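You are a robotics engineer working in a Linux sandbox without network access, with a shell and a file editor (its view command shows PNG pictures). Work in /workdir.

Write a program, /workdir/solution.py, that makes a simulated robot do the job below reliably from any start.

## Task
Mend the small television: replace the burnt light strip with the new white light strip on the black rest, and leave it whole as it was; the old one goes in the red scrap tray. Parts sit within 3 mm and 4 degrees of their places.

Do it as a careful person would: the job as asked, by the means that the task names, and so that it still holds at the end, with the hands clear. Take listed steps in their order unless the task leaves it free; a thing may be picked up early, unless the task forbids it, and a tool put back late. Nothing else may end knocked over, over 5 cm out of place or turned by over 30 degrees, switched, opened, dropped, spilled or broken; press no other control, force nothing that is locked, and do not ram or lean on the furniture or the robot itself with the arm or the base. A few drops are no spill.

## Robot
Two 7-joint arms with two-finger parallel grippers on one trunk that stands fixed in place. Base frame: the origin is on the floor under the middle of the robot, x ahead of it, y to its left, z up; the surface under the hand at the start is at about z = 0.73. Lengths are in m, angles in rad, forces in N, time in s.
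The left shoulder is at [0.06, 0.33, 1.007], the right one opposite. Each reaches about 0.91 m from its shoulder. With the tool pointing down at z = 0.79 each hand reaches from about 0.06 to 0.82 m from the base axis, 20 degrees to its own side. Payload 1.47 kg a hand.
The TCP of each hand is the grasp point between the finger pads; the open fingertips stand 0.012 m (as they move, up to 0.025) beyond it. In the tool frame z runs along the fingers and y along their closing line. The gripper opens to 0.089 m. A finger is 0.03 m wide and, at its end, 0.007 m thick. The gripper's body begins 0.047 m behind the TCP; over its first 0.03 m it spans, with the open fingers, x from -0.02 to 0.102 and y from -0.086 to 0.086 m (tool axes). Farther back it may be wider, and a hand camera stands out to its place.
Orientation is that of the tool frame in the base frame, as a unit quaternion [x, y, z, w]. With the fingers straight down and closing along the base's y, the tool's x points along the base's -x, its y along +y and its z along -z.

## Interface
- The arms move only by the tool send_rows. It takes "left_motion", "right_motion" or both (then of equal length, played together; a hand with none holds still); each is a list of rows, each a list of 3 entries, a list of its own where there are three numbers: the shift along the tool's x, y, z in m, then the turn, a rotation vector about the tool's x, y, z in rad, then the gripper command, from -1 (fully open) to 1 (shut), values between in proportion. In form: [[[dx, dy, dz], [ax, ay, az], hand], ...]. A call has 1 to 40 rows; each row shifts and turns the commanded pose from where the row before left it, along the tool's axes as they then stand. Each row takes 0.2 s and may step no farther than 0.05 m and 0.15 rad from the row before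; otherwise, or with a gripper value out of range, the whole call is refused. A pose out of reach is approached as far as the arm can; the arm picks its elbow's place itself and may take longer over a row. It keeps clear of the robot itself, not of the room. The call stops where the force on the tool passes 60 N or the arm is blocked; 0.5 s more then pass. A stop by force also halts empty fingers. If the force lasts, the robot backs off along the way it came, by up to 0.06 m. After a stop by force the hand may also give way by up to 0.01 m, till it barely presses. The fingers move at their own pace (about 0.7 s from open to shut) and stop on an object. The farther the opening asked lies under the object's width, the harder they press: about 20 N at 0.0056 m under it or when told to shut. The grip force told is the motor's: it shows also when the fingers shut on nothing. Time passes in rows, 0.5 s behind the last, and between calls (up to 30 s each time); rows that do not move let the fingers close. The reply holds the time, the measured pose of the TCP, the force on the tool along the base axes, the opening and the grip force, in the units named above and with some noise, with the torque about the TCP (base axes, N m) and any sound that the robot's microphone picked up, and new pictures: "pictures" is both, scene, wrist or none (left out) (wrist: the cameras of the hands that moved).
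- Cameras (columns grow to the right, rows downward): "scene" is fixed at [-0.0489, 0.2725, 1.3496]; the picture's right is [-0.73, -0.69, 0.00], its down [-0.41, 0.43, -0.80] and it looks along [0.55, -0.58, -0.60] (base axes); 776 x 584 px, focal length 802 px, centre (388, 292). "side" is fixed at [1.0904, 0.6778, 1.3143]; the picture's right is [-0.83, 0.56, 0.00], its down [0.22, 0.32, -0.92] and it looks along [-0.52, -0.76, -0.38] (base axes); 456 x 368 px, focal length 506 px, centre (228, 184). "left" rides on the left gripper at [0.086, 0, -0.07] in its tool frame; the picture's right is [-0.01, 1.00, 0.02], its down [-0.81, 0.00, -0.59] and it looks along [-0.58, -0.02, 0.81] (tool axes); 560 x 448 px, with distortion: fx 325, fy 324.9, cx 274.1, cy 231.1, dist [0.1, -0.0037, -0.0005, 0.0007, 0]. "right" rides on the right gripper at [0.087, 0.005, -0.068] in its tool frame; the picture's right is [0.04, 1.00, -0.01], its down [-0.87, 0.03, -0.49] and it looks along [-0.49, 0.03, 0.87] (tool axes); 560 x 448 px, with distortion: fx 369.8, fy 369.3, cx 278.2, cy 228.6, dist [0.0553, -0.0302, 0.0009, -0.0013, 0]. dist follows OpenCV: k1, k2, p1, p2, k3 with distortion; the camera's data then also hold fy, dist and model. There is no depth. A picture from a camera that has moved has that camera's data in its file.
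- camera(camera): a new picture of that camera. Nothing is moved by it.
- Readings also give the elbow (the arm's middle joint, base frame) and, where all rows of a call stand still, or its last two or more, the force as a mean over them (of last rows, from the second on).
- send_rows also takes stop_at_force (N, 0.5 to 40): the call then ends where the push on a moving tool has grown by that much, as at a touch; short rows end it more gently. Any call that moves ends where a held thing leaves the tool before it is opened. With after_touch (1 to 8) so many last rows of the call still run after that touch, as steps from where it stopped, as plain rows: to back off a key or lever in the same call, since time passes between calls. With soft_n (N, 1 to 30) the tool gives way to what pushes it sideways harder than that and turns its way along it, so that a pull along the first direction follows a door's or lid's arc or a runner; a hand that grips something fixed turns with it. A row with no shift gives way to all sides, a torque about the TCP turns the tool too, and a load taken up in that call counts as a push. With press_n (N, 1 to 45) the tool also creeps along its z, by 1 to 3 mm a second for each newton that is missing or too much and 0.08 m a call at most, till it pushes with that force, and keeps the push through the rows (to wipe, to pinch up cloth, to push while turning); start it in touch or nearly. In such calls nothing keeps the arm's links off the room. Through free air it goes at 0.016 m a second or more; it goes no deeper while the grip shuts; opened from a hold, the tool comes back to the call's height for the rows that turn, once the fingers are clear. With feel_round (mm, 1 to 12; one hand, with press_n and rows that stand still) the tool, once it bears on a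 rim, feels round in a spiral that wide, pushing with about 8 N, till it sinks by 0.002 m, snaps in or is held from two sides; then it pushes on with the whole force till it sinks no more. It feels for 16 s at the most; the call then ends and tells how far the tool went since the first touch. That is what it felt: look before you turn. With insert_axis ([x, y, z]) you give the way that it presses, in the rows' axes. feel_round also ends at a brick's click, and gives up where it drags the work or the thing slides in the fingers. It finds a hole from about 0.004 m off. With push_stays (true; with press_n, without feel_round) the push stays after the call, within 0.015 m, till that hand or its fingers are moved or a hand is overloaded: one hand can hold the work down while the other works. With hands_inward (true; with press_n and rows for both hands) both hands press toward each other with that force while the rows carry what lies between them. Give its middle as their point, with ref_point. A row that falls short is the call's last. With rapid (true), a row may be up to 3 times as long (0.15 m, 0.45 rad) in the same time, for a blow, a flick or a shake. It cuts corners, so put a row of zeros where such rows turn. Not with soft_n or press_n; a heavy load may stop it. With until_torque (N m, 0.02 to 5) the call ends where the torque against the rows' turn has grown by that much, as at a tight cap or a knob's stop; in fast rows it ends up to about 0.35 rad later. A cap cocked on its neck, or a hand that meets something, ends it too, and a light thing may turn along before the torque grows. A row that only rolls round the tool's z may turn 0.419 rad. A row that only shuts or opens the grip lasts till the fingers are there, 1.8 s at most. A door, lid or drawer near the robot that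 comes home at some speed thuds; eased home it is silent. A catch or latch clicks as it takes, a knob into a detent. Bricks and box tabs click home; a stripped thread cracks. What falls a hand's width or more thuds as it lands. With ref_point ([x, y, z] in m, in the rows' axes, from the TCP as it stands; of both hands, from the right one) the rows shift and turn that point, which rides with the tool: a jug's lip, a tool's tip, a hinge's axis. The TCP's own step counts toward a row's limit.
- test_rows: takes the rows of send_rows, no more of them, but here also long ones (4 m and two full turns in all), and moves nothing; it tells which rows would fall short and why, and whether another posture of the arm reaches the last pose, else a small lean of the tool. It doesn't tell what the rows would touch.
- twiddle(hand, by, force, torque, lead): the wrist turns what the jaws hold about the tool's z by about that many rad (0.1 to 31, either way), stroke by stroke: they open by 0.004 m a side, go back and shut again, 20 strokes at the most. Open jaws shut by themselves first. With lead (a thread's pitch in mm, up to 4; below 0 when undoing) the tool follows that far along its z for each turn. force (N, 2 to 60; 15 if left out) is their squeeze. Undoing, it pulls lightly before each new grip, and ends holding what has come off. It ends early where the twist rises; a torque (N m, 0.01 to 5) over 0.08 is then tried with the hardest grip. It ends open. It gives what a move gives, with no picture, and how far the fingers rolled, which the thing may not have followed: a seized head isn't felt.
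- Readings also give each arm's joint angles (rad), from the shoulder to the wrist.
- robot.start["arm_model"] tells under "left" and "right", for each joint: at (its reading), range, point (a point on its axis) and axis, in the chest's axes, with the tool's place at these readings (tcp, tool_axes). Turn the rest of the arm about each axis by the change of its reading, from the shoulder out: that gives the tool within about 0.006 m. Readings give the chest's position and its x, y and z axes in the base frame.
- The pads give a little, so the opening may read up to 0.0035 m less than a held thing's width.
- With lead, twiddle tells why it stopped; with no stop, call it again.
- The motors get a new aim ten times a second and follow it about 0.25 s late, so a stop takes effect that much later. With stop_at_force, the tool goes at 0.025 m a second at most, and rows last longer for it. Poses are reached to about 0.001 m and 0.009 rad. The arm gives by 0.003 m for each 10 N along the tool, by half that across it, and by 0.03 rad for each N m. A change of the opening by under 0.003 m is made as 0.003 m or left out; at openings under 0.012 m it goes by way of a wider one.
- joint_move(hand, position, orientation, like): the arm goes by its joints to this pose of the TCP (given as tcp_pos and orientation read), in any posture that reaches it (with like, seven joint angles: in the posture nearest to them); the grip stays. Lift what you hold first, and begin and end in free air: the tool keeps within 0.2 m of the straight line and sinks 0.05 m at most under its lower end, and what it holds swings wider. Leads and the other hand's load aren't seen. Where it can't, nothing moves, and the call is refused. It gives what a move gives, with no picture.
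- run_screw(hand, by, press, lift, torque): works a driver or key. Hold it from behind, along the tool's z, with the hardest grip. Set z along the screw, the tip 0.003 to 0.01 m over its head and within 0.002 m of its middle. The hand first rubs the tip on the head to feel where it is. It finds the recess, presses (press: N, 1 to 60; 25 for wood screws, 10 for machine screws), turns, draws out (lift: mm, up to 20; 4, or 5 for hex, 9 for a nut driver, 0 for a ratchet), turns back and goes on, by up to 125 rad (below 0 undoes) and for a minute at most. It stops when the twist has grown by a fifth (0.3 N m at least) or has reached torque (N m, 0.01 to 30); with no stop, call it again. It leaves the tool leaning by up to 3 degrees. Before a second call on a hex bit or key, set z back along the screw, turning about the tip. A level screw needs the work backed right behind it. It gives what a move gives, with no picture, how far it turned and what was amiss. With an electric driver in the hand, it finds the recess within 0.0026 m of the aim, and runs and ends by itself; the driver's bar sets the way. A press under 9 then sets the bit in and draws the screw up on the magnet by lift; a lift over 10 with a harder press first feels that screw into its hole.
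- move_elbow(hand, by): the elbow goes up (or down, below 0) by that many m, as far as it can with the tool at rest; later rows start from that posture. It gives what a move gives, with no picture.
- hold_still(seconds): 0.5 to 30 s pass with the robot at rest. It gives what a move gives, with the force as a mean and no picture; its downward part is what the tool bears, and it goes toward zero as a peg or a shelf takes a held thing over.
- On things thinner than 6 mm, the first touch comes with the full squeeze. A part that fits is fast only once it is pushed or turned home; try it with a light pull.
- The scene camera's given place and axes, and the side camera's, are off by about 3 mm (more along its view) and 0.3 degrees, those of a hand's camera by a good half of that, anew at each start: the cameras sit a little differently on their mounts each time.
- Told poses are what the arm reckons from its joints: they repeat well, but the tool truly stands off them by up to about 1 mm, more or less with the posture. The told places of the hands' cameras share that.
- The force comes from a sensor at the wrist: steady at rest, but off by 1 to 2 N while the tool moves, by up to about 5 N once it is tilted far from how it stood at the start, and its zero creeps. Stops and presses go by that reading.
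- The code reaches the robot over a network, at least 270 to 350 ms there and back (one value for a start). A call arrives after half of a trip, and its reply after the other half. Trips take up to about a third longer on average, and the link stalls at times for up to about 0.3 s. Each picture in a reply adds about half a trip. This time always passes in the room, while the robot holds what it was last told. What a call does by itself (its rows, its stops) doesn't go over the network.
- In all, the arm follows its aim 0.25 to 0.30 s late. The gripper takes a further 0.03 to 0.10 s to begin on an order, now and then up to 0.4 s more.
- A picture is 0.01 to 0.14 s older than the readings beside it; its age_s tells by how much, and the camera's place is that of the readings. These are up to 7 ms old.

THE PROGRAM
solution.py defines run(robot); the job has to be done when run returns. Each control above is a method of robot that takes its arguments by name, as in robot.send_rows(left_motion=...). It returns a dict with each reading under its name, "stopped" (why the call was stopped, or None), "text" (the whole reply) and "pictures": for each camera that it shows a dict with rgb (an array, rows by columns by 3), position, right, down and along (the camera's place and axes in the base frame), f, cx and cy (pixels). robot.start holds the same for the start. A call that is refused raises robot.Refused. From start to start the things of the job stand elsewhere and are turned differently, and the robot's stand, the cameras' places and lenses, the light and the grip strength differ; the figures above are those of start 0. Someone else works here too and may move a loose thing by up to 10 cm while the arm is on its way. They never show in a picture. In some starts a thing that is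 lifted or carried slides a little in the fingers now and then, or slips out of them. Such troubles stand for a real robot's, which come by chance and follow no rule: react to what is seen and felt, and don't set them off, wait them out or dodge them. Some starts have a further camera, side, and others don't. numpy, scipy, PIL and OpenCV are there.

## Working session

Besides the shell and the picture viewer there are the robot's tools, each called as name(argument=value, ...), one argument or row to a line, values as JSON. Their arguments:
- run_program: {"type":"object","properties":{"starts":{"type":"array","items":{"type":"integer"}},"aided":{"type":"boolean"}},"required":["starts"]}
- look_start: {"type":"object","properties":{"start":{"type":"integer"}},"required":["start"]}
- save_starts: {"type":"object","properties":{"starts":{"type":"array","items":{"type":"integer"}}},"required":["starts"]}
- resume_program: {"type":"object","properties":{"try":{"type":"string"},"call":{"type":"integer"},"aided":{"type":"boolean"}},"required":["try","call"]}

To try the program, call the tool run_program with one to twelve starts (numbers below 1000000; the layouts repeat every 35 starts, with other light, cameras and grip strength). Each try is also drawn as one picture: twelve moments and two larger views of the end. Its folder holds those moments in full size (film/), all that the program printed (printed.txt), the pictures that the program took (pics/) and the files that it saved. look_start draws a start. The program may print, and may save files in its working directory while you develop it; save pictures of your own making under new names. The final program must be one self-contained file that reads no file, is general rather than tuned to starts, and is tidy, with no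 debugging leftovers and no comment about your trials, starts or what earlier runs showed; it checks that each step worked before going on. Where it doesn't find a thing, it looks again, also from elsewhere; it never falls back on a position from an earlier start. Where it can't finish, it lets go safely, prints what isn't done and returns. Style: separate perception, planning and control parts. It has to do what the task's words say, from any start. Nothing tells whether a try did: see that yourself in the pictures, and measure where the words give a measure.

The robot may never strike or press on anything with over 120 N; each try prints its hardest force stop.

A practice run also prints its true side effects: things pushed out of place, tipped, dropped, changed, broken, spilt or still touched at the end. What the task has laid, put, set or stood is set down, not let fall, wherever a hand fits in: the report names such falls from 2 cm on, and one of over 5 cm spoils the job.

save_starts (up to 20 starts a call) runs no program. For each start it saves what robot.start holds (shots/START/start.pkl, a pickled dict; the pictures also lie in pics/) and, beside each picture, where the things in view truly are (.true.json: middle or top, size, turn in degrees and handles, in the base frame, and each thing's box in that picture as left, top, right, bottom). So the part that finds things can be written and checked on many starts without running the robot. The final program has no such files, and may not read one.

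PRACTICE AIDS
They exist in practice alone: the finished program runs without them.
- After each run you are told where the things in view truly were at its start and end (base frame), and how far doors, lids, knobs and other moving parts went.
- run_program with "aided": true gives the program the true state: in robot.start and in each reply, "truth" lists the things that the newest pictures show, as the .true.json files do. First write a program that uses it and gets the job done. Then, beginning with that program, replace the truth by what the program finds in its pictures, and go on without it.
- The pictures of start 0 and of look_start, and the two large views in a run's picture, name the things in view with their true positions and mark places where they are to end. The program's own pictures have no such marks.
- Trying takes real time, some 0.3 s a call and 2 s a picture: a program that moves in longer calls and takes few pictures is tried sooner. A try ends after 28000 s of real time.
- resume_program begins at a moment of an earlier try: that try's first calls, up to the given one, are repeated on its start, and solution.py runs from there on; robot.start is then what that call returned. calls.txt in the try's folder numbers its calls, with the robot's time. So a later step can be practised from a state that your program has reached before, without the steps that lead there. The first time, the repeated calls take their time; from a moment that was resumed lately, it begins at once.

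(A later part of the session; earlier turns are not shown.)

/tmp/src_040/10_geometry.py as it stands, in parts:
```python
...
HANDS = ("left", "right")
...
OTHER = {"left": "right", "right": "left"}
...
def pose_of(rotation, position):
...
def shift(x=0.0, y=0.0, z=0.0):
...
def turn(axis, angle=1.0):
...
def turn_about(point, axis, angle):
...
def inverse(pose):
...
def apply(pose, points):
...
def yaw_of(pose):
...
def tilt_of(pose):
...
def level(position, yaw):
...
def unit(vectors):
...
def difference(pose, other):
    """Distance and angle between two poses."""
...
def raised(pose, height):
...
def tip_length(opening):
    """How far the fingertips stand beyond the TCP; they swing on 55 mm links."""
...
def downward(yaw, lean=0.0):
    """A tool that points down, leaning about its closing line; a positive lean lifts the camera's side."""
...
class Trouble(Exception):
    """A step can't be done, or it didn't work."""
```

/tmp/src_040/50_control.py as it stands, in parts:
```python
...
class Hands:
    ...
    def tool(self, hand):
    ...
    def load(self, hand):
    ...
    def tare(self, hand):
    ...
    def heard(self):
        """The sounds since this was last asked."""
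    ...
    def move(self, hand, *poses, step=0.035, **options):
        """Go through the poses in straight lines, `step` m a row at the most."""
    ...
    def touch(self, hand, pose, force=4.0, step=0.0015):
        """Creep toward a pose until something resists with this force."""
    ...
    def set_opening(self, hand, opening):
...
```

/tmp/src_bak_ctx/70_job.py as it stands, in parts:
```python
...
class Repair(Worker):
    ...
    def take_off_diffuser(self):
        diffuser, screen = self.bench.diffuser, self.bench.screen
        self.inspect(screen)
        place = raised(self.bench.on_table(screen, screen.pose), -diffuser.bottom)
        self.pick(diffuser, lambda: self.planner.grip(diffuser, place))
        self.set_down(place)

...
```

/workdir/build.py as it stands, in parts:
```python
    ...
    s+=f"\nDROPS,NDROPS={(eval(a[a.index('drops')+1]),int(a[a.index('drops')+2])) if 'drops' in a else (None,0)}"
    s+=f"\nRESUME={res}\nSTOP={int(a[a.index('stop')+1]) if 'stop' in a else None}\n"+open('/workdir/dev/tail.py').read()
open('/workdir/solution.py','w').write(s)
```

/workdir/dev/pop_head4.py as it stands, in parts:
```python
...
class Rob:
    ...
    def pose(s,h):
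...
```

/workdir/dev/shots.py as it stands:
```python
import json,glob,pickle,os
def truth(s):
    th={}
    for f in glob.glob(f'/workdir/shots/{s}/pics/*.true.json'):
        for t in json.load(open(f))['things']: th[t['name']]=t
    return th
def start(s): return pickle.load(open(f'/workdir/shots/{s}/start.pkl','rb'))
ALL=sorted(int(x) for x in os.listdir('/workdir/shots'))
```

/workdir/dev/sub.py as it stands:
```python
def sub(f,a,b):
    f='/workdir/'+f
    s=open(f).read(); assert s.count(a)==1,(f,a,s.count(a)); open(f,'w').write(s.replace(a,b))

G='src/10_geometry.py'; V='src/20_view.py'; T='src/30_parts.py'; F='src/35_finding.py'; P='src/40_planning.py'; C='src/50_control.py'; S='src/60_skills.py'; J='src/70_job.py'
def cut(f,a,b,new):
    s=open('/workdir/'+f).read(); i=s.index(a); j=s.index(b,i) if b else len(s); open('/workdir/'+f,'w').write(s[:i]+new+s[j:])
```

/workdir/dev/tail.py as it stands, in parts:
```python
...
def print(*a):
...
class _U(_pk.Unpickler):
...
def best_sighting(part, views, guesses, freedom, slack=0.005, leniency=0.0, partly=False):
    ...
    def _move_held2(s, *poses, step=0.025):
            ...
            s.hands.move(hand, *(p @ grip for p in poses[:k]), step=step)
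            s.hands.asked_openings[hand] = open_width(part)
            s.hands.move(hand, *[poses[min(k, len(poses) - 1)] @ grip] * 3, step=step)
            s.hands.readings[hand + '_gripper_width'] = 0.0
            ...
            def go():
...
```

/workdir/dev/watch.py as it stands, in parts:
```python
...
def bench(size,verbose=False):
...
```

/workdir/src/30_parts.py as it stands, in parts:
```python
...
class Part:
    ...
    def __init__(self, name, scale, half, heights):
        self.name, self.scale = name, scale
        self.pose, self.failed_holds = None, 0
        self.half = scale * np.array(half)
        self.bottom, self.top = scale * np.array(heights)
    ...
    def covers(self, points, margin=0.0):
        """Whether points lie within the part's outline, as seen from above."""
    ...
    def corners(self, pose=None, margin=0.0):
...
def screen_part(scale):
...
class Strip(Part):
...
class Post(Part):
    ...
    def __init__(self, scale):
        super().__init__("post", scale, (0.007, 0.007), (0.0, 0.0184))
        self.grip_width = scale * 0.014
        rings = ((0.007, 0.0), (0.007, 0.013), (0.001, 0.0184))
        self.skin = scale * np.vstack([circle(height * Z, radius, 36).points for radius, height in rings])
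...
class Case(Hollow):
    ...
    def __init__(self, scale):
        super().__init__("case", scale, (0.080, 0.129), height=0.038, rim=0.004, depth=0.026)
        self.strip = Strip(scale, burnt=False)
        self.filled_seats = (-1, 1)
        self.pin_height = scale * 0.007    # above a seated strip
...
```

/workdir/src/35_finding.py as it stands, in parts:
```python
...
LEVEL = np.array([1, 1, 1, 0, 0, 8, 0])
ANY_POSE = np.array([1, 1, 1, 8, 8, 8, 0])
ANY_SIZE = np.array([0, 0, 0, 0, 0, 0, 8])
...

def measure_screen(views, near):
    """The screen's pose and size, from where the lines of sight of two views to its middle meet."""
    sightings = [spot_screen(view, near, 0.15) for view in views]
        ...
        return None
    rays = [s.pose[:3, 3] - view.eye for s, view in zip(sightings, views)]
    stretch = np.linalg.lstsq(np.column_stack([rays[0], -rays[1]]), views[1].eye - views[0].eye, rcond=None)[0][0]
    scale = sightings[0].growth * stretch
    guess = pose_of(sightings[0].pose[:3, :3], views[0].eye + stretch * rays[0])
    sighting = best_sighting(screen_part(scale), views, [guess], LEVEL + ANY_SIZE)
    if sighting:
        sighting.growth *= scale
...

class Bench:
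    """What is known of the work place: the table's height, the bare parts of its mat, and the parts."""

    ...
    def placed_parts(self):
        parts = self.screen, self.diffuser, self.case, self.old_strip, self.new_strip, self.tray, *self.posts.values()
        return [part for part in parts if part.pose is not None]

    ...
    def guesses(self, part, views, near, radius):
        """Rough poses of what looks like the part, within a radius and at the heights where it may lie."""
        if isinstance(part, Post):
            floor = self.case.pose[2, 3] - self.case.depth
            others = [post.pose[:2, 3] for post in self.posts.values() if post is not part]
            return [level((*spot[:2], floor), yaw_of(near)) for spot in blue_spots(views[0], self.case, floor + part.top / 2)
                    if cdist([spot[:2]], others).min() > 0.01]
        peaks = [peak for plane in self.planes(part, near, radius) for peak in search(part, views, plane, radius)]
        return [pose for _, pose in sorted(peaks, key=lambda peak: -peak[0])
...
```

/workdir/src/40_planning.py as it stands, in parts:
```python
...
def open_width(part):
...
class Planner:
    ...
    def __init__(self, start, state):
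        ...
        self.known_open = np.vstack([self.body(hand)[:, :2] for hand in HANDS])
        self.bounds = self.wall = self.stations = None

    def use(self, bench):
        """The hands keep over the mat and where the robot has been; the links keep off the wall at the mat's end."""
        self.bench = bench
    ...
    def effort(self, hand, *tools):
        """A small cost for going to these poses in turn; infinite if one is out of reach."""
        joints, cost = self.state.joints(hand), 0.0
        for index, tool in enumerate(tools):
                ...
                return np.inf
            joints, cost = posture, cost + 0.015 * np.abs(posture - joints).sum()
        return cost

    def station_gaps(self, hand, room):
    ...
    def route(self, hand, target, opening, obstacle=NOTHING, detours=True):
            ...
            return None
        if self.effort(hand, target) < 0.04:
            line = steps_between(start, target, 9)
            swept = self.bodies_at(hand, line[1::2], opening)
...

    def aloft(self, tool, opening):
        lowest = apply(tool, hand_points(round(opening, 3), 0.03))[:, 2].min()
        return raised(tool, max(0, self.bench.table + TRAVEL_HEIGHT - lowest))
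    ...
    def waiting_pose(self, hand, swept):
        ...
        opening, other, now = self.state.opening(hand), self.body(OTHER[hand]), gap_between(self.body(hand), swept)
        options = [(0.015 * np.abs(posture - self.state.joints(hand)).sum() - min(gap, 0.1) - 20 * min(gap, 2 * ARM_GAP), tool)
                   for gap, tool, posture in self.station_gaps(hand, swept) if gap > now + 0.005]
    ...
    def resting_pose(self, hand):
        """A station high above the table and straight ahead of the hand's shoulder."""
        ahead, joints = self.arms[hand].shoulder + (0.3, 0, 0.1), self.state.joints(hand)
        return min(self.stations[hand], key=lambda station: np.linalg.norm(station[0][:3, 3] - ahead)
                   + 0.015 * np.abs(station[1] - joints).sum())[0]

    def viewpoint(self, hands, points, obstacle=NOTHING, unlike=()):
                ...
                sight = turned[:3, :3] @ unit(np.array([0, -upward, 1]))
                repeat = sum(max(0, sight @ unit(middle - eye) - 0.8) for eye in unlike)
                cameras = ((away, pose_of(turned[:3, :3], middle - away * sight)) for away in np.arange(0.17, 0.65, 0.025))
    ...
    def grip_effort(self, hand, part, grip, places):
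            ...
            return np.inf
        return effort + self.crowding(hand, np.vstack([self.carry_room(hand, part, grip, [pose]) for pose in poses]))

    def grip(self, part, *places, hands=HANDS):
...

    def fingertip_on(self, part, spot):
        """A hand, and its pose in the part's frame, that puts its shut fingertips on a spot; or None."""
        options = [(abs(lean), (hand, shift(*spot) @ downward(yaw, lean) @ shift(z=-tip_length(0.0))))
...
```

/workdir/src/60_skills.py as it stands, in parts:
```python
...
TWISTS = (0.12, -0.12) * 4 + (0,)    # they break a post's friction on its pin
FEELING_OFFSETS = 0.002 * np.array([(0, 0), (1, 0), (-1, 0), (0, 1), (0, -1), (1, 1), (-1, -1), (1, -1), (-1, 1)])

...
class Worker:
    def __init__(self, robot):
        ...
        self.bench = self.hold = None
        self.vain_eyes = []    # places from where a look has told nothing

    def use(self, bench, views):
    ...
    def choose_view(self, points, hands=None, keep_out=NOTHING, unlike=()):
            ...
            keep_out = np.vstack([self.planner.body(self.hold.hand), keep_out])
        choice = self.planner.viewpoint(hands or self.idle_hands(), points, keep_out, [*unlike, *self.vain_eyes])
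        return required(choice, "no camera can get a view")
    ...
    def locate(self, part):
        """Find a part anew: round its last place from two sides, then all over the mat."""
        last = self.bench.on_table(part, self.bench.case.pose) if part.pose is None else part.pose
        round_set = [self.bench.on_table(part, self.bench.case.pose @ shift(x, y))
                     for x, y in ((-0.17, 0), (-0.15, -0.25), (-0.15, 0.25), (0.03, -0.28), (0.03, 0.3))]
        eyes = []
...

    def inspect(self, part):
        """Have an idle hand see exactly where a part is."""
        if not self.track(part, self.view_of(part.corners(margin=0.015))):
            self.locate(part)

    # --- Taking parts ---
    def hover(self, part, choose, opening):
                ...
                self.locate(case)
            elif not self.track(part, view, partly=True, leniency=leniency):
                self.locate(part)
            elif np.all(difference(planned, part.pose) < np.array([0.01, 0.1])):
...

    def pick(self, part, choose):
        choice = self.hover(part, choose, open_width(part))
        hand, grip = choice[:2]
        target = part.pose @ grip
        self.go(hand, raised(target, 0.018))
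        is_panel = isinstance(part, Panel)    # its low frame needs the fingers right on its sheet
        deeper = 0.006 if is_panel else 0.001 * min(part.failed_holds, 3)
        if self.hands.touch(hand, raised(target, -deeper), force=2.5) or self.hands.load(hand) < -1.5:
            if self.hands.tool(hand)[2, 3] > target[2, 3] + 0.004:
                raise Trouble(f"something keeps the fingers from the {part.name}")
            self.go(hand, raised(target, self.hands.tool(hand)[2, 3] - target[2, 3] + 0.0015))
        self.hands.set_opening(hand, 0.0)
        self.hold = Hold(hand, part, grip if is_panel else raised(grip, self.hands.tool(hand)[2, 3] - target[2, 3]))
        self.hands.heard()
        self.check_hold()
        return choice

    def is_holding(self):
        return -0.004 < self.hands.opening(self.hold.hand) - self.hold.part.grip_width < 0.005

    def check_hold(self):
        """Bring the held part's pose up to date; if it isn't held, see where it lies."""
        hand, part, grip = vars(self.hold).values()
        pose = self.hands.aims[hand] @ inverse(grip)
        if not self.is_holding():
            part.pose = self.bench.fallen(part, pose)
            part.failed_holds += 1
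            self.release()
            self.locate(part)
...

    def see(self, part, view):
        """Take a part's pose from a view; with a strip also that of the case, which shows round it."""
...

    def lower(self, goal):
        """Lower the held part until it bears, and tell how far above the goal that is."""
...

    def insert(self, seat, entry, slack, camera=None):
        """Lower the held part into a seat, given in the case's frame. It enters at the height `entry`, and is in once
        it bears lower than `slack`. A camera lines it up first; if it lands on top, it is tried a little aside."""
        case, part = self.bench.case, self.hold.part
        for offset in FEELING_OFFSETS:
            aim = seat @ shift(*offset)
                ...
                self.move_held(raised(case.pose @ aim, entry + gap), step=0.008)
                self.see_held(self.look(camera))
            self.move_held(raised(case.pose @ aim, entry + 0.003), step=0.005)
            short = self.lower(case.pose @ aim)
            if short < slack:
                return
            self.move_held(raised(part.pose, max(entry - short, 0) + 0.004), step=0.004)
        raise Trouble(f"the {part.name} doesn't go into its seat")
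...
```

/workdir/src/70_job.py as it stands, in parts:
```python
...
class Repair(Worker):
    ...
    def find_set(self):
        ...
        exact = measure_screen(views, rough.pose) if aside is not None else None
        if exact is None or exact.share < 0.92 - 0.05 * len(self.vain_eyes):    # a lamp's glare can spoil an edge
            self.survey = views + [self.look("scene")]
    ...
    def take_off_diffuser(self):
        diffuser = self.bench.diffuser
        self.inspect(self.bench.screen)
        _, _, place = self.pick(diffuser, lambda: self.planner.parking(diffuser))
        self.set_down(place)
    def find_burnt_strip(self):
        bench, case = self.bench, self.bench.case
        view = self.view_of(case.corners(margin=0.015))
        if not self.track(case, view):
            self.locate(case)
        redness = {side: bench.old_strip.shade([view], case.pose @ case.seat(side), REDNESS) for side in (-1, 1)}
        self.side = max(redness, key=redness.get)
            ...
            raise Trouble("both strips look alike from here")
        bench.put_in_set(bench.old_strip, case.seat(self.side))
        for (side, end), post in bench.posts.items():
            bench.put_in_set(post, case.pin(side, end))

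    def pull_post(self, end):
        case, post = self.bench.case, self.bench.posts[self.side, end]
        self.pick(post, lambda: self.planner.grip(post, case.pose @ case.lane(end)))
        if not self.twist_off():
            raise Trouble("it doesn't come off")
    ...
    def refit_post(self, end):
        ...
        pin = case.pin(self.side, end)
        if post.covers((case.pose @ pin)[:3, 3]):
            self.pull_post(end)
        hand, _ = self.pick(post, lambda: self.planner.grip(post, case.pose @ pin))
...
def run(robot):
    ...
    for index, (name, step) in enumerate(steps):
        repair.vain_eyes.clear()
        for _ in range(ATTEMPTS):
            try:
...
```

View /tmp/a.png

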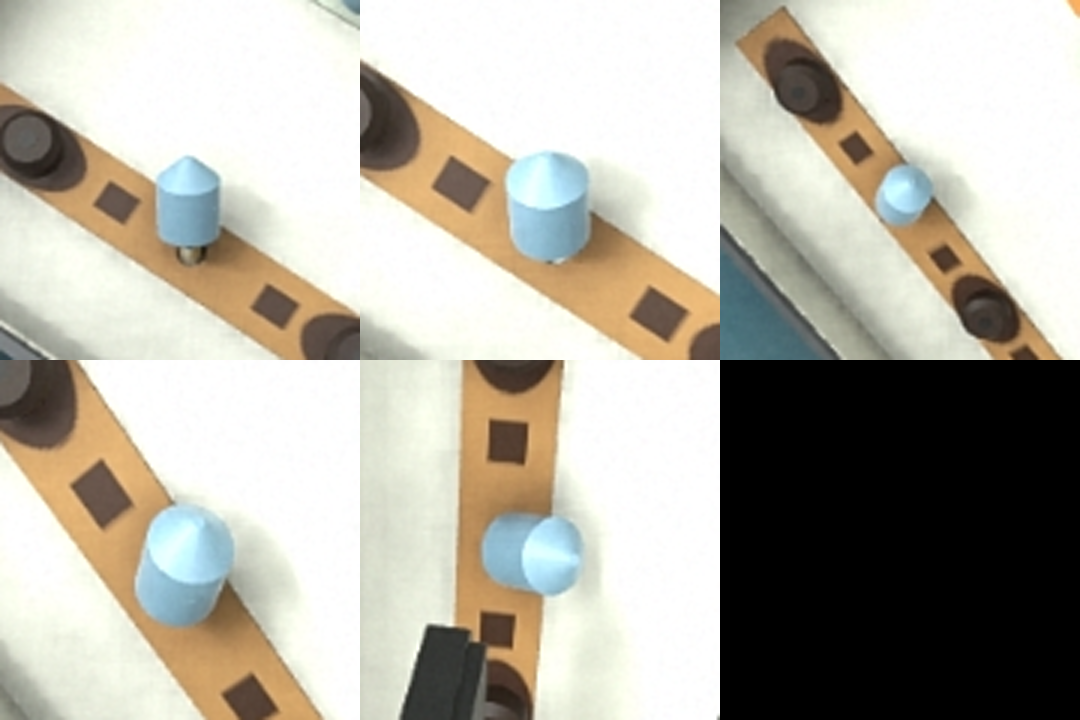

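```bash
cd /workdir && sed -n '/== step 8/,/== step 9/p' runs/041_start38/log.txt | grep -E "look|saw|MISSED|TROUBLE|DROP" | cut -c1-150 | head -60; grep -B12 -A2 "TROUBLE put back the screen" runs/041_start39/log.txt | cut -c1-170
```

```text
  172 look right
     saw case [0.5838 0.0281 0.768 ] [8.6 0.  0. ] size 1.0794 n154 1.00 moved [-0.9 -0.9 -0.1] ERR [-1.2  1.1 -0.5] -0.4
  176 look right
     saw new strip [0.3549 0.2272 0.7415] [-0.5 -0.4  0.3] size 1.0794 n150 1.00 moved [-0.2  2.  -3.1] ERR [-0.1 -0.9  0.6] -0.5
  185 look right
     saw new strip [0.3667 0.2136 0.7406] [-0.4  0.2  0.4] size 1.0794 n86 1.00 moved [-0.  0. -0.] ERR [-1.3  0.6 -0.4] -0.4
  187 look right
     saw new strip [0.3668 0.2126 0.7402] [-0.3 -0.3  0.3] size 1.0794 n86 1.00 moved [-0. -0. -0.] ERR [-1.1 -0.4 -0.7] -0.3
TROUBLE fit the new strip -> the new strip isn't between the fingers
  194 look right
     saw case [0.5841 0.0286 0.7677] [8.6 0.  0. ] size 1.0794 n158 1.00 moved [ 0.3  0.5 -0.3] ERR [-0.9  1.6 -0.8] -0.4
  196 look left
     saw new strip [0.3675 0.2114 0.7404] [-0.2 -0.2  0. ] size 1.0794 n76 1.00 moved [ 0.7 -1.2  0.2] ERR [-0.5 -1.6 -0.5] -0.2
  202 look left
     saw case [0.5847 0.0262 0.7677] [8.8 0.  0. ] size 1.0794 n49 1.00 moved [ 0.6 -2.4  0. ] ERR [-0.3 -0.8 -0.8] -0.2
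     saw new strip [0.5433 0.0225 0.7797] [ 8.6 -0.  -0. ] size 1.0794 n66 1.00 moved [-0.1 -0.   0.2] ERR [-0.7 -1.5 -0.2] 0.6
  204 look left
     saw case [0.5847 0.0265 0.7676] [8.8 0.  0. ] size 1.0794 n22 1.00 moved [-0.1  0.3 -0.1] ERR [-0.3 -0.5 -0.9] -0.2
     saw new strip [0.5442 0.0205 0.7558] [ 8.6 -0.   0. ] size 1.0794 n66 1.00 moved [-0.   0.6 -0.7] ERR [ 0.2 -0.5 -0.1] 0.6
  206 look left
     MISSED case [0.5848 0.0264 0.7675] [8.8 0.  0. ] size 1.0794 n20 1.00 moved [ 0.2 -0.1 -0.1] ERR [-0.2 -0.6 -1. ] -0.2
     MISSED case [0.5596 0.0045 0.7362] [95.  0. -0.] size 1.0794 n12 0.09 moved [ -0.8 -29.5 -31.4] ERR [-25.4 -22.5 -32.3] 86.0
  212 look left
     saw new strip [0.3673 0.211  0.7406] [-0.2 -0.  -0. ] size 1.0794 n73 1.00 moved [ 0.  -0.7  0.8] ERR [ 0.3 -1.  -0.3] -0.2
TROUBLE fit the new strip -> the case isn't where it was
  216 look right
     saw case [0.584  0.0284 0.7676] [8.6 0.  0. ] size 1.0794 n157 1.00 moved [-0.7  1.9 -0.1] ERR [-1.   1.4 -1. ] -0.4
  218 look left
     saw new strip [0.3675 0.2111 0.7405] [-0.2  0.   0. ] size 1.0794 n73 1.00 moved [ 0.2  0.1 -0.1] ERR [ 0.5 -0.9 -0.5] -0.2
  224 look left
     saw case [0.5848 0.0263 0.7675] [8.8 0.  0. ] size 1.0794 n49 1.00 moved [ 0.8 -2.1 -0.1] ERR [-0.2 -0.7 -1.1] -0.2
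     saw new strip [0.5433 0.0225 0.7795] [8.6 0.2 0.1] size 1.0794 n66 1.00 moved [-0.2 -0.   0. ] ERR [ 0.3 -0.5 -0.4] 0.6
  226 look left
     saw case [0.5849 0.0261 0.7679] [8.8 0.  0. ] size 1.0794 n23 1.00 moved [ 0.1 -0.2  0.4] ERR [-0.1 -0.9 -0.7] -0.2
     saw new strip [0.545  0.0202 0.7564] [8.6 0.3 0.1] size 1.0794 n66 1.00 moved [0.5 0.1 0.1] ERR [-0.  -0.8 -0.5] 0.6
  228 look left
     MISSED case [0.5848 0.0266 0.7676] [8.8 0.  0. ] size 1.0794 n20 1.00 moved [-0.1  0.5 -0.2] ERR [-0.2 -0.4 -0.9] -0.2
     MISSED case [0.5612 0.0271 0.7625] [98.3 -0.  -0. ] size 1.0794 n8 0.10 moved [ 0.6 -6.6 -5.4] ERR [-23.8   0.1  -6. ] 89.3
  234 look left
     saw new strip [0.3675 0.2113 0.7404] [-0.1  0.1  0. ] size 1.0794 n73 1.00 moved [0.2 0.  0.8] ERR [ 0.5 -0.7 -0.5] -0.1
TROUBLE fit the new strip -> the case isn't where it was
  238 look right
     saw case [0.584  0.0283 0.7678] [8.6 0.  0. ] size 1.0794 n156 1.00 moved [-0.9  2.2 -0. ] ERR [-1.   1.3 -0.7] -0.4
  240 look left
     saw new strip [0.3674 0.2114 0.7404] [-0.1  0.2  0. ] size 1.0794 n73 1.00 moved [-0.2  0.1 -0. ] ERR [ 0.4 -0.6 -0.5] -0.1
  246 look left
     saw case [0.5849 0.0264 0.7676] [8.8 0.  0. ] size 1.0794 n48 1.00 moved [ 0.9 -1.9 -0.2] ERR [-0.1 -0.6 -0.9] -0.2
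     saw new strip [0.5432 0.0226 0.7795] [ 8.6 -0.   0.1] size 1.0794 n66 1.00 moved [0.  0.2 0.1] ERR [ 0.2 -1.4 -0.5] 0.6
  248 look left
     saw case [0.5848 0.0263 0.7679] [8.8 0.  0. ] size 1.0794 n22 1.00 moved [-0.1 -0.1  0.2] ERR [-0.2 -0.7 -0.6] -0.2
     saw new strip [0.5442 0.0204 0.7558] [ 8.6 -0.   0.1] size 1.0794 n66 1.00 moved [ 0.   0.3 -0.3] ERR [ 0.2 -0.6 -0.1] 0.6
  250 look left
     MISSED case [0.5848 0.0263 0.7678] [8.8 0.  0. ] size 1.0794 n19 1.00 moved [ 0. -0. -0.] ERR [-0.2 -0.7 -0.7] -0.2
     MISSED case [0.5605 0.0338 0.7679] [91.3  0.   0. ] size 1.0794 n0 0.00 moved [0. 0. 0.] ERR [-24.5   6.8  -0.6] 82.3
  256 look left
     saw new strip [0.3677 0.2108 0.7405] [0.  0.2 0. ] size 1.0794 n73 1.00 moved [ 0.3 -0.5  0.7] ERR [-0.4 -1.2 -0.4] 0.0
TROUBLE fit the new strip -> the case isn't where it was
  260 look right
     saw case [0.5843 0.0285 0.7679] [8.6 0.  0. ] size 1.0794 n156 1.00 moved [-0.5  2.2  0.1] ERR [-0.7  1.5 -0.6] -0.4
  262 look left
  276 send_ l1 t554 p[0.4487, 0.3721, 0.7685] F[0.3, -0.2, 0.2] w0.0347 q3=-0.13 q7=1.60 
  277 send_ l2 t556 p[0.4486, 0.372, 0.7685] F[-0.05, -0.5, 0.38] w0.0129 q3=-0.13 q7=1.60 
DROP screen 15 16
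  278 send_ l17 t561 p[0.4783, 0.0928, 0.8433] F[0.2, -0.4, -1.1] w0.0129 q3=0.16 q7=2.31 
  279 send_ l3 t562 p[0.4814, 0.0682, 0.8437] F[0.61, -0.45, 0.13] w0.0353 q3=0.17 q7=2.35 
  280 send_ l3 t564 p[0.4812, 0.0686, 0.9032] F[0.3, -0.5, 0.2] w0.0353 q3=0.17 q7=2.34 
  281 joint l t566 p[0.4181, 0.0908, 1.0062] F[0.6, -1.3, -0.5] w0.0353 q3=0.04 q7=1.29 
  282 look left
     saw screen [0.5454 0.1056 0.7875] [11.1 -0.1 -4.6] size 0.9401 n156 0.99 moved [ 0. -0. -0.] ERR [-0.5 -0.5 -0.1] 0.1
  283 send_ l5 t572 p[0.4955, 0.0925, 0.9763] F[-0.2, -0.6, 0.2] w0.0353 q3=-0.06 q7=1.22 
  284 look left
     saw screen [0.5452 0.1051 0.7882] [11.2 -0.1 -4.7] size 0.9401 n156 1.00 moved [-0.  0. -0.] ERR [-0.6 -1.   0.6] 0.2
TROUBLE put back the screen -> the screen isn't between the fingers
Couldn't put back the screen: the screen isn't between the fingers.
  285 joint l t576 p[0.36, 0.3119, 1.0644] F[1.0, -0.3, 0.4] w0.0353 q3=-0.01 q7=1.57 
--
  319 send_ l18 t650 p[0.4793, 0.0663, 0.8452] F[0.4, -0.2, -0.8] w0.0129 q3=0.07 q7=2.33 
  320 look right
     MISSED screen [0.5503 0.0766 0.8319] [10.7  0.3 -0.2] size 0.9401 n108 1.00 moved [-0.3 -3.7  4.5] ERR [-0.7 -0.5  3.3] -0.3
     MISSED screen [0.5743 0.065  0.7535] [10.9  0.6  0.5] size 0.9401 n86 0.67 moved [ 0.1 -0.1 -0.5] ERR [ 23.4 -11.8 -75.1] -0.1
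  321 send_ l17 t655 p[0.4235, 0.3657, 0.81] F[0.1, 0.2, -0.9] w0.0129 q3=-0.24 q7=1.68 
  322 send_ l1 t656 p[0.424, 0.3659, 0.8099] F[0.4, 0.3, -0.8] w0.0129 q3=-0.25 q7=1.67 
  323 send_ l32 t663 p[0.4244, 0.3651, 0.7684] F[-0.2, 0.4, 2.0] w0.0129 q3=-0.23 q7=1.62 ['touch']
     short screen -0.3
  324 send_ l2 t664 p[0.4244, 0.3652, 0.7684] F[0.28, 0.24, 0.27] w0.0353 q3=-0.23 q7=1.62 
  325 send_ l3 t666 p[0.4237, 0.3653, 0.8284] F[0.4, 0.0, -0.3] w0.0353 q3=-0.24 q7=1.69 
  326 look left
     saw screen [0.4949 0.3798 0.7519] [11.4 -1.2 -0.3] size 0.9401 n135 1.00 moved [-0.2  0.2  2.6] ERR [-0.4  2.7  1.3] 0.4
TROUBLE put back the screen -> the screen doesn't show where it should be
Couldn't put back the screen: the screen doesn't show where it should be.
  327 send_ l8 t669 p[0.3592, 0.3121, 1.0643] F[0.5, 0.2, 0.3] w0.0353 q3=-0.11 q7=1.64 
```

```bash
cd /workdir && cp -r src /tmp/src_041 && python - <<'E'
exec(open('dev/sub.py').read())
# 1 straight lines only when short
sub(P,'''        if self.effort(hand, target) < 0.04:
''','''        if self.is_near(hand, target):
''')
sub(P,'''    def aloft(self, tool, opening):
''','''    def is_near(self, hand, target):
        """Whether a pose is near enough for a straight line; on a long one the elbow drifts sideways."""
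        posture = self.posture(hand, target)
        if posture is None:
            return False
        change = np.abs(posture - self.state.joints(hand))
        return change.sum() < 2.7 and (change[[0, 2]].sum() < 0.3 or difference(self.state.tool(hand), target)[0] < 0.07)

    def aloft(self, tool, opening):
''')
sub(P,'''        """A small cost for going to these poses in turn; infinite if one is out of reach."""
''','''        """A small cost for going to these poses in turn, and for nearness to the wall; infinite if one is out of reach."""
''')
sub(P,'''cost + 0.015 * np.abs(posture - joints).sum()
        return cost
''','''cost + self.swing_cost(hand, joints, posture)
        return cost

    def swing_cost(self, hand, joints, posture):
        return 0.015 * np.abs(posture - joints).sum() + 2 * max(0.0, 0.025 - self.wall_gap(hand, posture))
''')
sub(P,'''[(0.015 * np.abs(posture - self.state.joints(hand)).sum() - min(gap, 0.1)''','''[(self.swing_cost(hand, self.state.joints(hand), posture) - min(gap, 0.1)''')
sub(P,'''                   + 0.015 * np.abs(station[1] - joints).sum())[0]''','''                   + self.swing_cost(hand, joints, station[1]))[0]''')
sub(P,'''        """A station high above the table and straight ahead of the hand's shoulder."""
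        ahead, joints = self.arms[hand].shoulder + (0.3, 0, 0.1), self.state.joints(hand)''','''        """A station high above the table, ahead of the hand's shoulder and a little away from the wall."""
        ahead, joints = self.arms[hand].shoulder + (0.3, 0.06, 0.1), self.state.joints(hand)''')
# 2
sub(J,'''        diffuser = self.bench.diffuser
        self.inspect(self.bench.screen)
''','''        diffuser, screen = self.bench.diffuser, self.bench.screen
        if not overlap(diffuser.corners(), screen.corners()):
            self.inspect(screen)
''')
# 4
sub(T,'''        self.name, self.scale = name, scale
        self.pose, self.failed_holds = None, 0
''','''        self.name, self.scale, self.pose = name, scale, None
''')
sub(S,'''            part.failed_holds += 1
''','')
sub(F,'''        parts = self.screen, self.diffuser, self.case, self.old_strip, self.new_strip, self.tray, *self.posts.values()
''','''        parts = (self.screen, self.diffuser, self.case, self.case.strip, self.old_strip, self.new_strip, self.tray,
                 *self.posts.values())
''')
sub(J,'''        bench.put_in_set(bench.old_strip, case.seat(self.side))
''','''        bench.put_in_set(bench.old_strip, case.seat(self.side))
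        bench.put_in_set(case.strip, case.seat(-self.side))
''')
sub(T,'''        self.strip = Strip(scale, burnt=False)
''','''        self.strip = Strip(scale, burnt=False)    # the sound one
''')
sub(P,'''        self.bounds = self.wall = self.stations = None
''','''        self.bounds = self.wall = self.stations = None
        self.vain_eyes, self.tried_grips = [], []    # of the step at hand: a further attempt looks and grips elsewhere
''')
sub(P,'''        return effort + self.crowding(hand, np.vstack([self.carry_room(hand, part, grip, [pose]) for pose in poses]))
''','''        tool = part.pose @ grip
        repeats = sum(difference(tool, tried)[0] < 0.015 and abs(tool[:3, 1] @ tried[:3, 1]) > 0.9 for tried in self.tried_grips)
        room = np.vstack([self.carry_room(hand, part, grip, [pose]) for pose in poses])
        return effort + 0.25 * repeats + self.crowding(hand, room)
''')
sub(P,'''for eye in unlike)''','''for eye in (*unlike, *self.vain_eyes))''')
sub(S,'''        self.vain_eyes = []    # places from where a look has told nothing
''','')
sub(S,'''keep_out, [*unlike, *self.vain_eyes])''','''keep_out, unlike)''')
for f in (S,J):
    s=open(f).read().replace('self.vain_eyes','self.planner.vain_eyes'); open(f,'w').write(s)
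sub(J,'''        repair.vain_eyes.clear()
''','''        repair.planner.forget_attempts()
''')
sub(P,'''    def use(self, bench):
''','''    def forget_attempts(self):
        self.vain_eyes, self.tried_grips = [], []

    def use(self, bench):
''')
cut(S,'    def pick(self, part, choose):','    def is_holding(self):','''    def pick(self, part, choose):
        choice = self.hover(part, choose, open_width(part))
        self.grasp(part, *choice[:2])
        return choice

    def grasp(self, part, hand, grip):
        """Feel the way down to a grip from above it, and shut the fingers."""
        target = part.pose @ grip
        is_panel = isinstance(part, Panel)    # its low frame needs the fingers right on its sheet
        deeper = 0.006 if is_panel else 0.001 * len(self.planner.tried_grips) * isinstance(part, Strip)
        self.planner.tried_grips.append(target)
        self.go(hand, raised(target, 0.018))
        if self.hands.touch(hand, raised(target, -deeper), force=2.5) or self.hands.load(hand) < -1.5:
            if self.hands.tool(hand)[2, 3] > target[2, 3] + 0.004:
                raise Trouble(f"something keeps the fingers from the {part.name}")
            self.go(hand, raised(target, self.hands.tool(hand)[2, 3] - target[2, 3] + 0.0015))
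        self.hands.set_opening(hand, 0.0)
        self.hold = Hold(hand, part, grip)
        if not is_panel:
            self.hold.grip = inverse(part.pose) @ raised(target, self.hands.tool(hand)[2, 3] - target[2, 3])
        self.hands.heard()
        self.check_hold()

''')
# 5, 7
cut(S,'    def see(self, part, view):','    def lower(self, goal):','''    def see(self, part, view, close_up=False):
        """Take a part's pose from a view; with a strip also that of the case, of which a close-up may show too little."""
        if isinstance(part, Strip) and not self.track(self.bench.case, view, partly=True) and not close_up:
            raise Trouble("the case isn't where it was")
        if not self.track(part, view):
            self.planner.vain_eyes.append(view.eye)
            raise Trouble(f"the {part.name} doesn't show where it should be")

    def see_held(self, view, close_up=False):
        """Take from a view how the part sits in the fingers."""
        hand, part, _ = vars(self.hold).values()
        self.see(part, view, close_up)
        self.hold.grip = inverse(part.pose) @ self.hands.tool(hand)

''')
sub(S,'''                self.see_held(self.look(camera))
''','''                self.see_held(self.look(camera), close_up=True)
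''')
sub(S,'''        case, part = self.bench.case, self.hold.part
        for offset in FEELING_OFFSETS:''','''        case, part, misjudged = self.bench.case, self.hold.part, 0.0
        for offset in FEELING_OFFSETS:''')
sub(S,'''            if short < slack:
                return
''','''            if short < slack + misjudged:
                return
            misjudged = np.clip(short - entry + 0.0002, misjudged, 0.001)    # landing on top tells the true height
''')
sub(S,'''(1, -1), (-1, 1)])''','''(1, -1), (-1, 1), (0, 0)])''')
E
grep -n "vain_eyes" src/*.py
```

```text
src/40_planning.py:181:        self.vain_eyes, self.tried_grips = [], []    # of the step at hand: a further attempt looks and grips elsewhere
src/40_planning.py:184:        self.vain_eyes, self.tried_grips = [], []
src/40_planning.py:356:                repeat = sum(max(0, sight @ unit(middle - eye) - 0.8) for eye in (*unlike, *self.vain_eyes))
src/60_skills.py:284:            self.planner.vain_eyes.append(view.eye)
src/70_job.py:50:        if exact is None or exact.share < 0.92 - 0.05 * len(self.planner.vain_eyes):    # a lamp's glare can spoil an edge
src/70_job.py:52:            self.planner.vain_eyes.append(views[0].eye)
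src/70_job.py:122:            self.planner.vain_eyes.append(view.eye)
src/70_job.py:228:        self.planner.vain_eyes.append(view.eye)    # should this attempt fail
```

```bash
cd /workdir && python - <<'E'
exec(open('dev/sub.py').read())
sub(T,'''        self.grip_width = scale * 0.014
''','''        self.grip_width, self.middle = scale * 0.014, scale * 0.007 * Z
''')
sub(F,'''    rays = [s.pose[:3, 3] - view.eye for s, view in zip(sightings, views)]
    stretch = np.linalg.lstsq(np.column_stack([rays[0], -rays[1]]), views[1].eye - views[0].eye, rcond=None)[0][0]
    scale = sightings[0].growth * stretch
    guess = pose_of(sightings[0].pose[:3, :3], views[0].eye + stretch * rays[0])
    sighting = best_sighting(screen_part(scale), views, [guess], LEVEL + ANY_SIZE)
''','''    middle, stretch = triangulate(views, [s.pose[:3, 3] for s in sightings])
    scale = sightings[0].growth * stretch
    sighting = best_sighting(screen_part(scale), views, [pose_of(sightings[0].pose[:3, :3], middle)], LEVEL + ANY_SIZE)
''')
sub(F,'''def measure_screen(views, near):
''','''def triangulate(views, points):
    """Where two views' lines of sight through a point each meet, and how many times as far off as the first point that is."""
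    first, second = (point - view.eye for point, view in zip(points, views))
    stretch = np.linalg.lstsq(np.column_stack([first, -second]), views[1].eye - views[0].eye, rcond=None)[0][0]
    return views[0].eye + stretch * first, stretch


def measure_screen(views, near):
''')
sub(F,'''class Bench:
''','''def measure_post(post, views, spots):
    """The pose of a post that may have toppled, from where each of two views shows its middle. It leans toward its own x."""
    middle, _ = triangulate(views, spots)
    attitudes = [(yaw_of(post.pose), 0.0), *itertools.product(YAWS, np.radians([30, 50, 70, 90]))]
    poses = [level(middle, yaw) @ turn(Y, tilt) @ shift(*-post.middle) for yaw, tilt in attitudes]
    return max(poses, key=lambda pose: 0.1 * (tilt_of(pose) < 0.1) + sum(
        fit(post, [view], pose, ANY_PLACE, 0.003).share for view in views))


class Bench:
''')
sub(F,'''ANY_POSE = ''','''ANY_PLACE = np.array([1, 1, 1, 0, 0, 0, 0])
ANY_POSE = ''')
E
python - <<'E'
exec(open('/workdir/dev/env.py').read())
st=load('041_start43/state5_110'); b=st.bench
post=[p for p in b.posts.values() if p not in b.in_set][0]; post.middle=post.scale*0.007*Z
print(post.pose)
V={n:load('041_start43/v'+n)['view'] for n in ('089','091','093','095','113')}
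for a,c in itertools.combinations(V,2):
    vs=[V[a],V[c]]
    spots=[min(blue_spots(v,b.case,0.755),key=lambda s:np.linalg.norm(s-post.pose[:3,3])) for v in vs]
    t0=time.time(); p=measure_post(post,vs,spots)
    print(a,c,np.degrees(np.arccos(unit(vs[0].eye-spots[0])@unit(vs[1].eye-spots[1]))).round(),apply(p,post.middle),np.degrees([yaw_of(p),tilt_of(p)]),round(time.time()-t0,1))
E
```

```text
[[ 0.9551 -0.2963  0.      0.5504]
 [ 0.2963  0.9551  0.      0.1601]
 [ 0.      0.      1.      0.7473]
 [ 0.      0.      0.      1.    ]]
089 091 17.0 [0.541  0.1449 0.762 ] [45. 30.] 1.0
089 093 40.0 [0.5415 0.1456 0.7581] [45. 50.] 0.9
089 095 26.0 [0.5414 0.1456 0.7584] [45. 50.] 0.9
089 113 44.0 [0.5415 0.1456 0.7583] [45. 50.] 0.9
091 093 24.0 [0.541  0.1442 0.7554] [45. 50.] 0.9
091 095 10.0 [0.5406 0.1442 0.7521] [45. 50.] 0.9
091 113 35.0 [0.5412 0.1442 0.7575] [45. 50.] 0.9
093 095 14.0 [0.5422 0.1449 0.7575] [45. 50.] 0.9
093 113 24.0 [0.5425 0.1454 0.7587] [45. 50.] 0.9
095 113 29.0 [0.542  0.1452 0.7586] [45. 50.] 0.9
```

```bash
cd /workdir && python - <<'E'
exec(open('dev/sub.py').read())
sub(F,'''            return [level((*spot[:2], floor), yaw_of(near)) for spot in blue_spots(views[0], self.case, floor + part.top / 2)
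                    if cdist([spot[:2]], others).min() > 0.01]
''','''            spots = [spot for spot in blue_spots(views[0], self.case, floor + part.middle[2]) if cdist([spot[:2]], others).min() > 0.01]
            return [level(spot - part.middle, yaw_of(near)) for spot in spots if np.linalg.norm(spot - near[:3, 3]) < radius]
''')
sub(S,'''        """Find a part anew: round its last place from two sides, then all over the mat."""
''','''        """Find a part anew: round its last place from two sides, then all over the mat."""
        if isinstance(part, Post):
            return self.locate_post(part)
''')
sub(S,'''    def inspect(self, part):
''','''    def locate_post(self, post):
        """Find a stray post in the case, and see from two sides how it lies."""
        def middle_in(view):
            guesses = self.bench.guesses(post, [view], post.pose, np.inf)
            nearest = min(guesses, key=lambda guess: difference(guess, post.pose)[0], default=None)
            if nearest is None:
                self.planner.vain_eyes.append(view.eye)
            return apply(required(nearest, "the post is nowhere to be seen"), post.middle)

        self.bench.take_from_set(post)
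        post.pose = level(middle_in(self.inspect(self.bench.case)) - post.middle, yaw_of(post.pose))
        hand, tool = self.choose_view(post.corners(margin=0.03))
        first = self.look_from(hand, tool)
        views = first, self.view_of(post.corners(margin=0.03), hands=[hand], unlike=[first.eye])
        post.pose = measure_post(post, views, [middle_in(view) for view in views])

    def inspect(self, part):
''')
sub(S,'''        """Have an idle hand see exactly where a part is."""
        if not self.track(part, self.view_of(part.corners(margin=0.015))):
            self.locate(part)
''','''        """Have an idle hand see exactly where a part is; returns the view."""
        view = self.view_of(part.corners(margin=0.015))
        if not self.track(part, view):
            self.locate(part)
            view = self.view_of(part.corners(margin=0.015))
        return view
''')
sub(J,'''        view = self.view_of(case.corners(margin=0.015))
        if not self.track(case, view):
            self.locate(case)
''','''        view = self.inspect(case)
''')
sub(P,'''    def fingertip_on(self, part, spot):
''','''    def righting(self, post, place):
        """The hand, the grip and the pose with which to stand a toppled post in a place, or None.
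        The hand may not turn far enough, but a post that leans a little tips onto its foot by itself."""
        above = inverse(post.pose) @ level(apply(post.pose, post.middle), yaw_of(post.pose))
        holds = [(hand, above @ downward(yaw, lean) @ shift(aside, 0, 0.003 - tip_length(post.grip_width))) for hand, yaw, lean, aside
                 in itertools.product(HANDS, (0, np.pi), np.radians(np.arange(-24, 49, 8)), (-0.009, 0, 0.009))]
        holds = [(hand, grip) for hand, grip in holds if self.grip_effort(hand, post, grip, []) < np.inf]
        goals = [(4 * tilt ** 2, level(place[:3, 3] + 0.002 * Z, yaw_of(post.pose) + yaw) @ turn_about(post.half[0] * X, Y, tilt))
                 for tilt in (0, 0.25, 0.45, 0.6) for yaw in np.linspace(-2.4, 2.4, 13)]
        return cheapest([(cost, (*hold, goal)) for cost, goal in goals for hold in holds],
                        lambda option: 0.1 * self.grip_effort(option[0], post, option[1], option[2:]))

    def fingertip_on(self, part, spot):
''')
sub(S,'''    def insert(self, seat, entry, slack, camera=None):
''','''    def stand_up(self, post, place):
        """Stand a toppled post in a place."""
        hand, grip, goal = required(self.planner.righting(post, place), "no hand can stand the post up again")
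        self.make_way(OTHER[hand], self.planner.carry_room(hand, post, grip, [post.pose]))
        self.travel(hand, raised(post.pose @ grip, HOVER), open_width(post))
        self.hands.tare(hand)
        self.grasp(post, hand, grip)
        self.move_held(raised(post.pose, 0.025), raised(goal, 0.025), raised(goal, 0.008))
        self.lower(goal)
        self.release()
        self.locate(post)
        if tilt_of(post.pose) > 0.1:
            raise Trouble("the post doesn't stand")

    def insert(self, seat, entry, slack, camera=None):
''')
sub(J,'''        self.pick(post, lambda: self.planner.grip(post, case.pose @ case.lane(end)))
''','''        if tilt_of(post.pose) > 0.1:
            self.stand_up(post, case.pose @ case.lane(end))
        self.pick(post, lambda: self.planner.grip(post, case.pose @ case.lane(end)))
''')
sub(J,'''        if post.covers((case.pose @ pin)[:3, 3]):
''','''        if tilt_of(post.pose) > 0.1 or not post.covers((case.pose @ case.lane(end))[:3, 3]):
''')
sub(S,'''            elif not self.track(part, view, partly=True, leniency=leniency):
''','''            elif not self.track(part, view, partly=True, leniency=leniency):
''')
s=open('dev/tail.py').read()
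s=s.replace("""            s.hands.asked_openings[hand] = open_width(part)
""","""            if isinstance(part, Post):
                tip = raised(poses[k - 1], 0.018) @ grip; tip = turn_about(poses[k - 1][:3, 3] + 0.025 * Z, tip[:3, 1], 0.85 - np.arcsin(tip[2, 0])) @ tip
                if s.planner.posture(hand, tip) is not None and s.planner.has_room(tip, 0.03, 0.002, [part]) and gap_between(s.planner.bodies_at(hand, [tip], 0.03), s.planner.body(OTHER[hand])) > 0.01:
                    s.hands.move(hand, raised(poses[k - 1], 0.018) @ grip, tip); poses = [tip @ inverse(grip)] * (k + 1); print('DROP tilted')
            s.hands.asked_openings[hand] = open_width(part)
""")
open('dev/tail.py','w').write(s)
E
python - <<'E'
exec(open('/workdir/dev/env.py').read())
for run in ('041_start43/state5_110','041_start36/state6_','041_start38/state6_'):
  st=load(run); b=st.bench; st.planner.forget_attempts()
  post=b.posts[st.side,1]; post.middle=post.scale*0.007*Z
  b.put_in_set(b.case.strip,b.case.seat(-st.side))
  for y in (0.08,0.02):
    out=[]
    for yaw in YAWS[::2]:
        post.pose=b.case.pose@level((0.005,y,-b.case.depth+0.007*post.scale),yaw)@turn(Y,np.pi/2)@shift(*-post.middle)
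        t0=time.time(); r=st.planner.righting(post,b.case.pose@b.case.lane(1))
        out.append('none' if r is None else '%s %d>%d t%d'%(r[0][0],np.degrees(np.arcsin((post.pose@r[1])[2,0])),np.degrees(np.arcsin((r[2]@r[1])[2,0])),np.degrees(tilt_of(r[2]))))
        out[-1]+=' %.0fs'%(time.time()-t0)
    print(run,y,' | '.join(out),flush=True)
E
```

```text
041_start43/state5_110 0.08 l 0>55 t34 6s | none 3s | l 0>55 t34 7s | none 0s | none 6s | none 3s | none 7s | none 0s
041_start43/state5_110 0.02 none 3s | l 0>55 t34 6s | l 0>55 t34 8s | r 0>55 t34 6s | none 3s | none 6s | none 8s | none 5s
041_start36/state6_ 0.08 r 0>55 t34 3s | none 3s | r -8>56 t25 5s | r -8>56 t25 4s | none 3s | r -8>47 t34 4s | r 47>-16 t25 5s | r 0>55 t34 6s
041_start36/state6_ 0.02 r 0>55 t34 3s | r 0>55 t34 4s | r -8>56 t25 5s | r -8>56 t25 5s | none 3s | r 39>-15 t34 5s | r 47>-16 t25 5s | r 0>55 t34 7s
041_start38/state6_ 0.08 l -8>56 t25 7s | l 39>-15 t34 9s | l -8>56 t25 8s | r -8>56 t25 6s | r -8>56 t25 7s | l 48>-16 t25 7s | l 39>-15 t34 11s | none 8s
041_start38/state6_ 0.02 l -8>56 t25 7s | l 39>-15 t34 9s | l 39>-15 t34 12s | r 48>-16 t25 7s | r -8>56 t25 8s | l 48>-16 t25 7s | r 48>-16 t25 8s | none 8s
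```

```bash
cd /workdir && python build.py drops '[5,6,9,10]' 2 && python -c "import ast;ast.parse(open('solution.py').read())" && OMP_NUM_THREADS=1 python dev/plan.py 3 5
```

```text
3 1 n209 t355 cpu20 unreach2 [R 90/0] [L 90/0] park(0.02 0.31 0) [L 90/0] [L 90/0] [L 90/0] [R 90/0] [R -90/0] [R -90/0] [R -90/0] W0.50/29/0.50 [L 90/0] W0.40/43/0.58 [L 90/0] [L 90/0]
5 1 n201 t334 cpu20 unreach2 [L -90/0] [L 90/0] park(-0.05 0.30 74) [L 90/0] [L -90/0] [L -90/0] [L -90/0] [L -90/0] [L -90/0] [L -90/0] W0.39/29/0.42 [L 90/0] W0.57/9/0.33 [L 90/0] [L 90/0]
```

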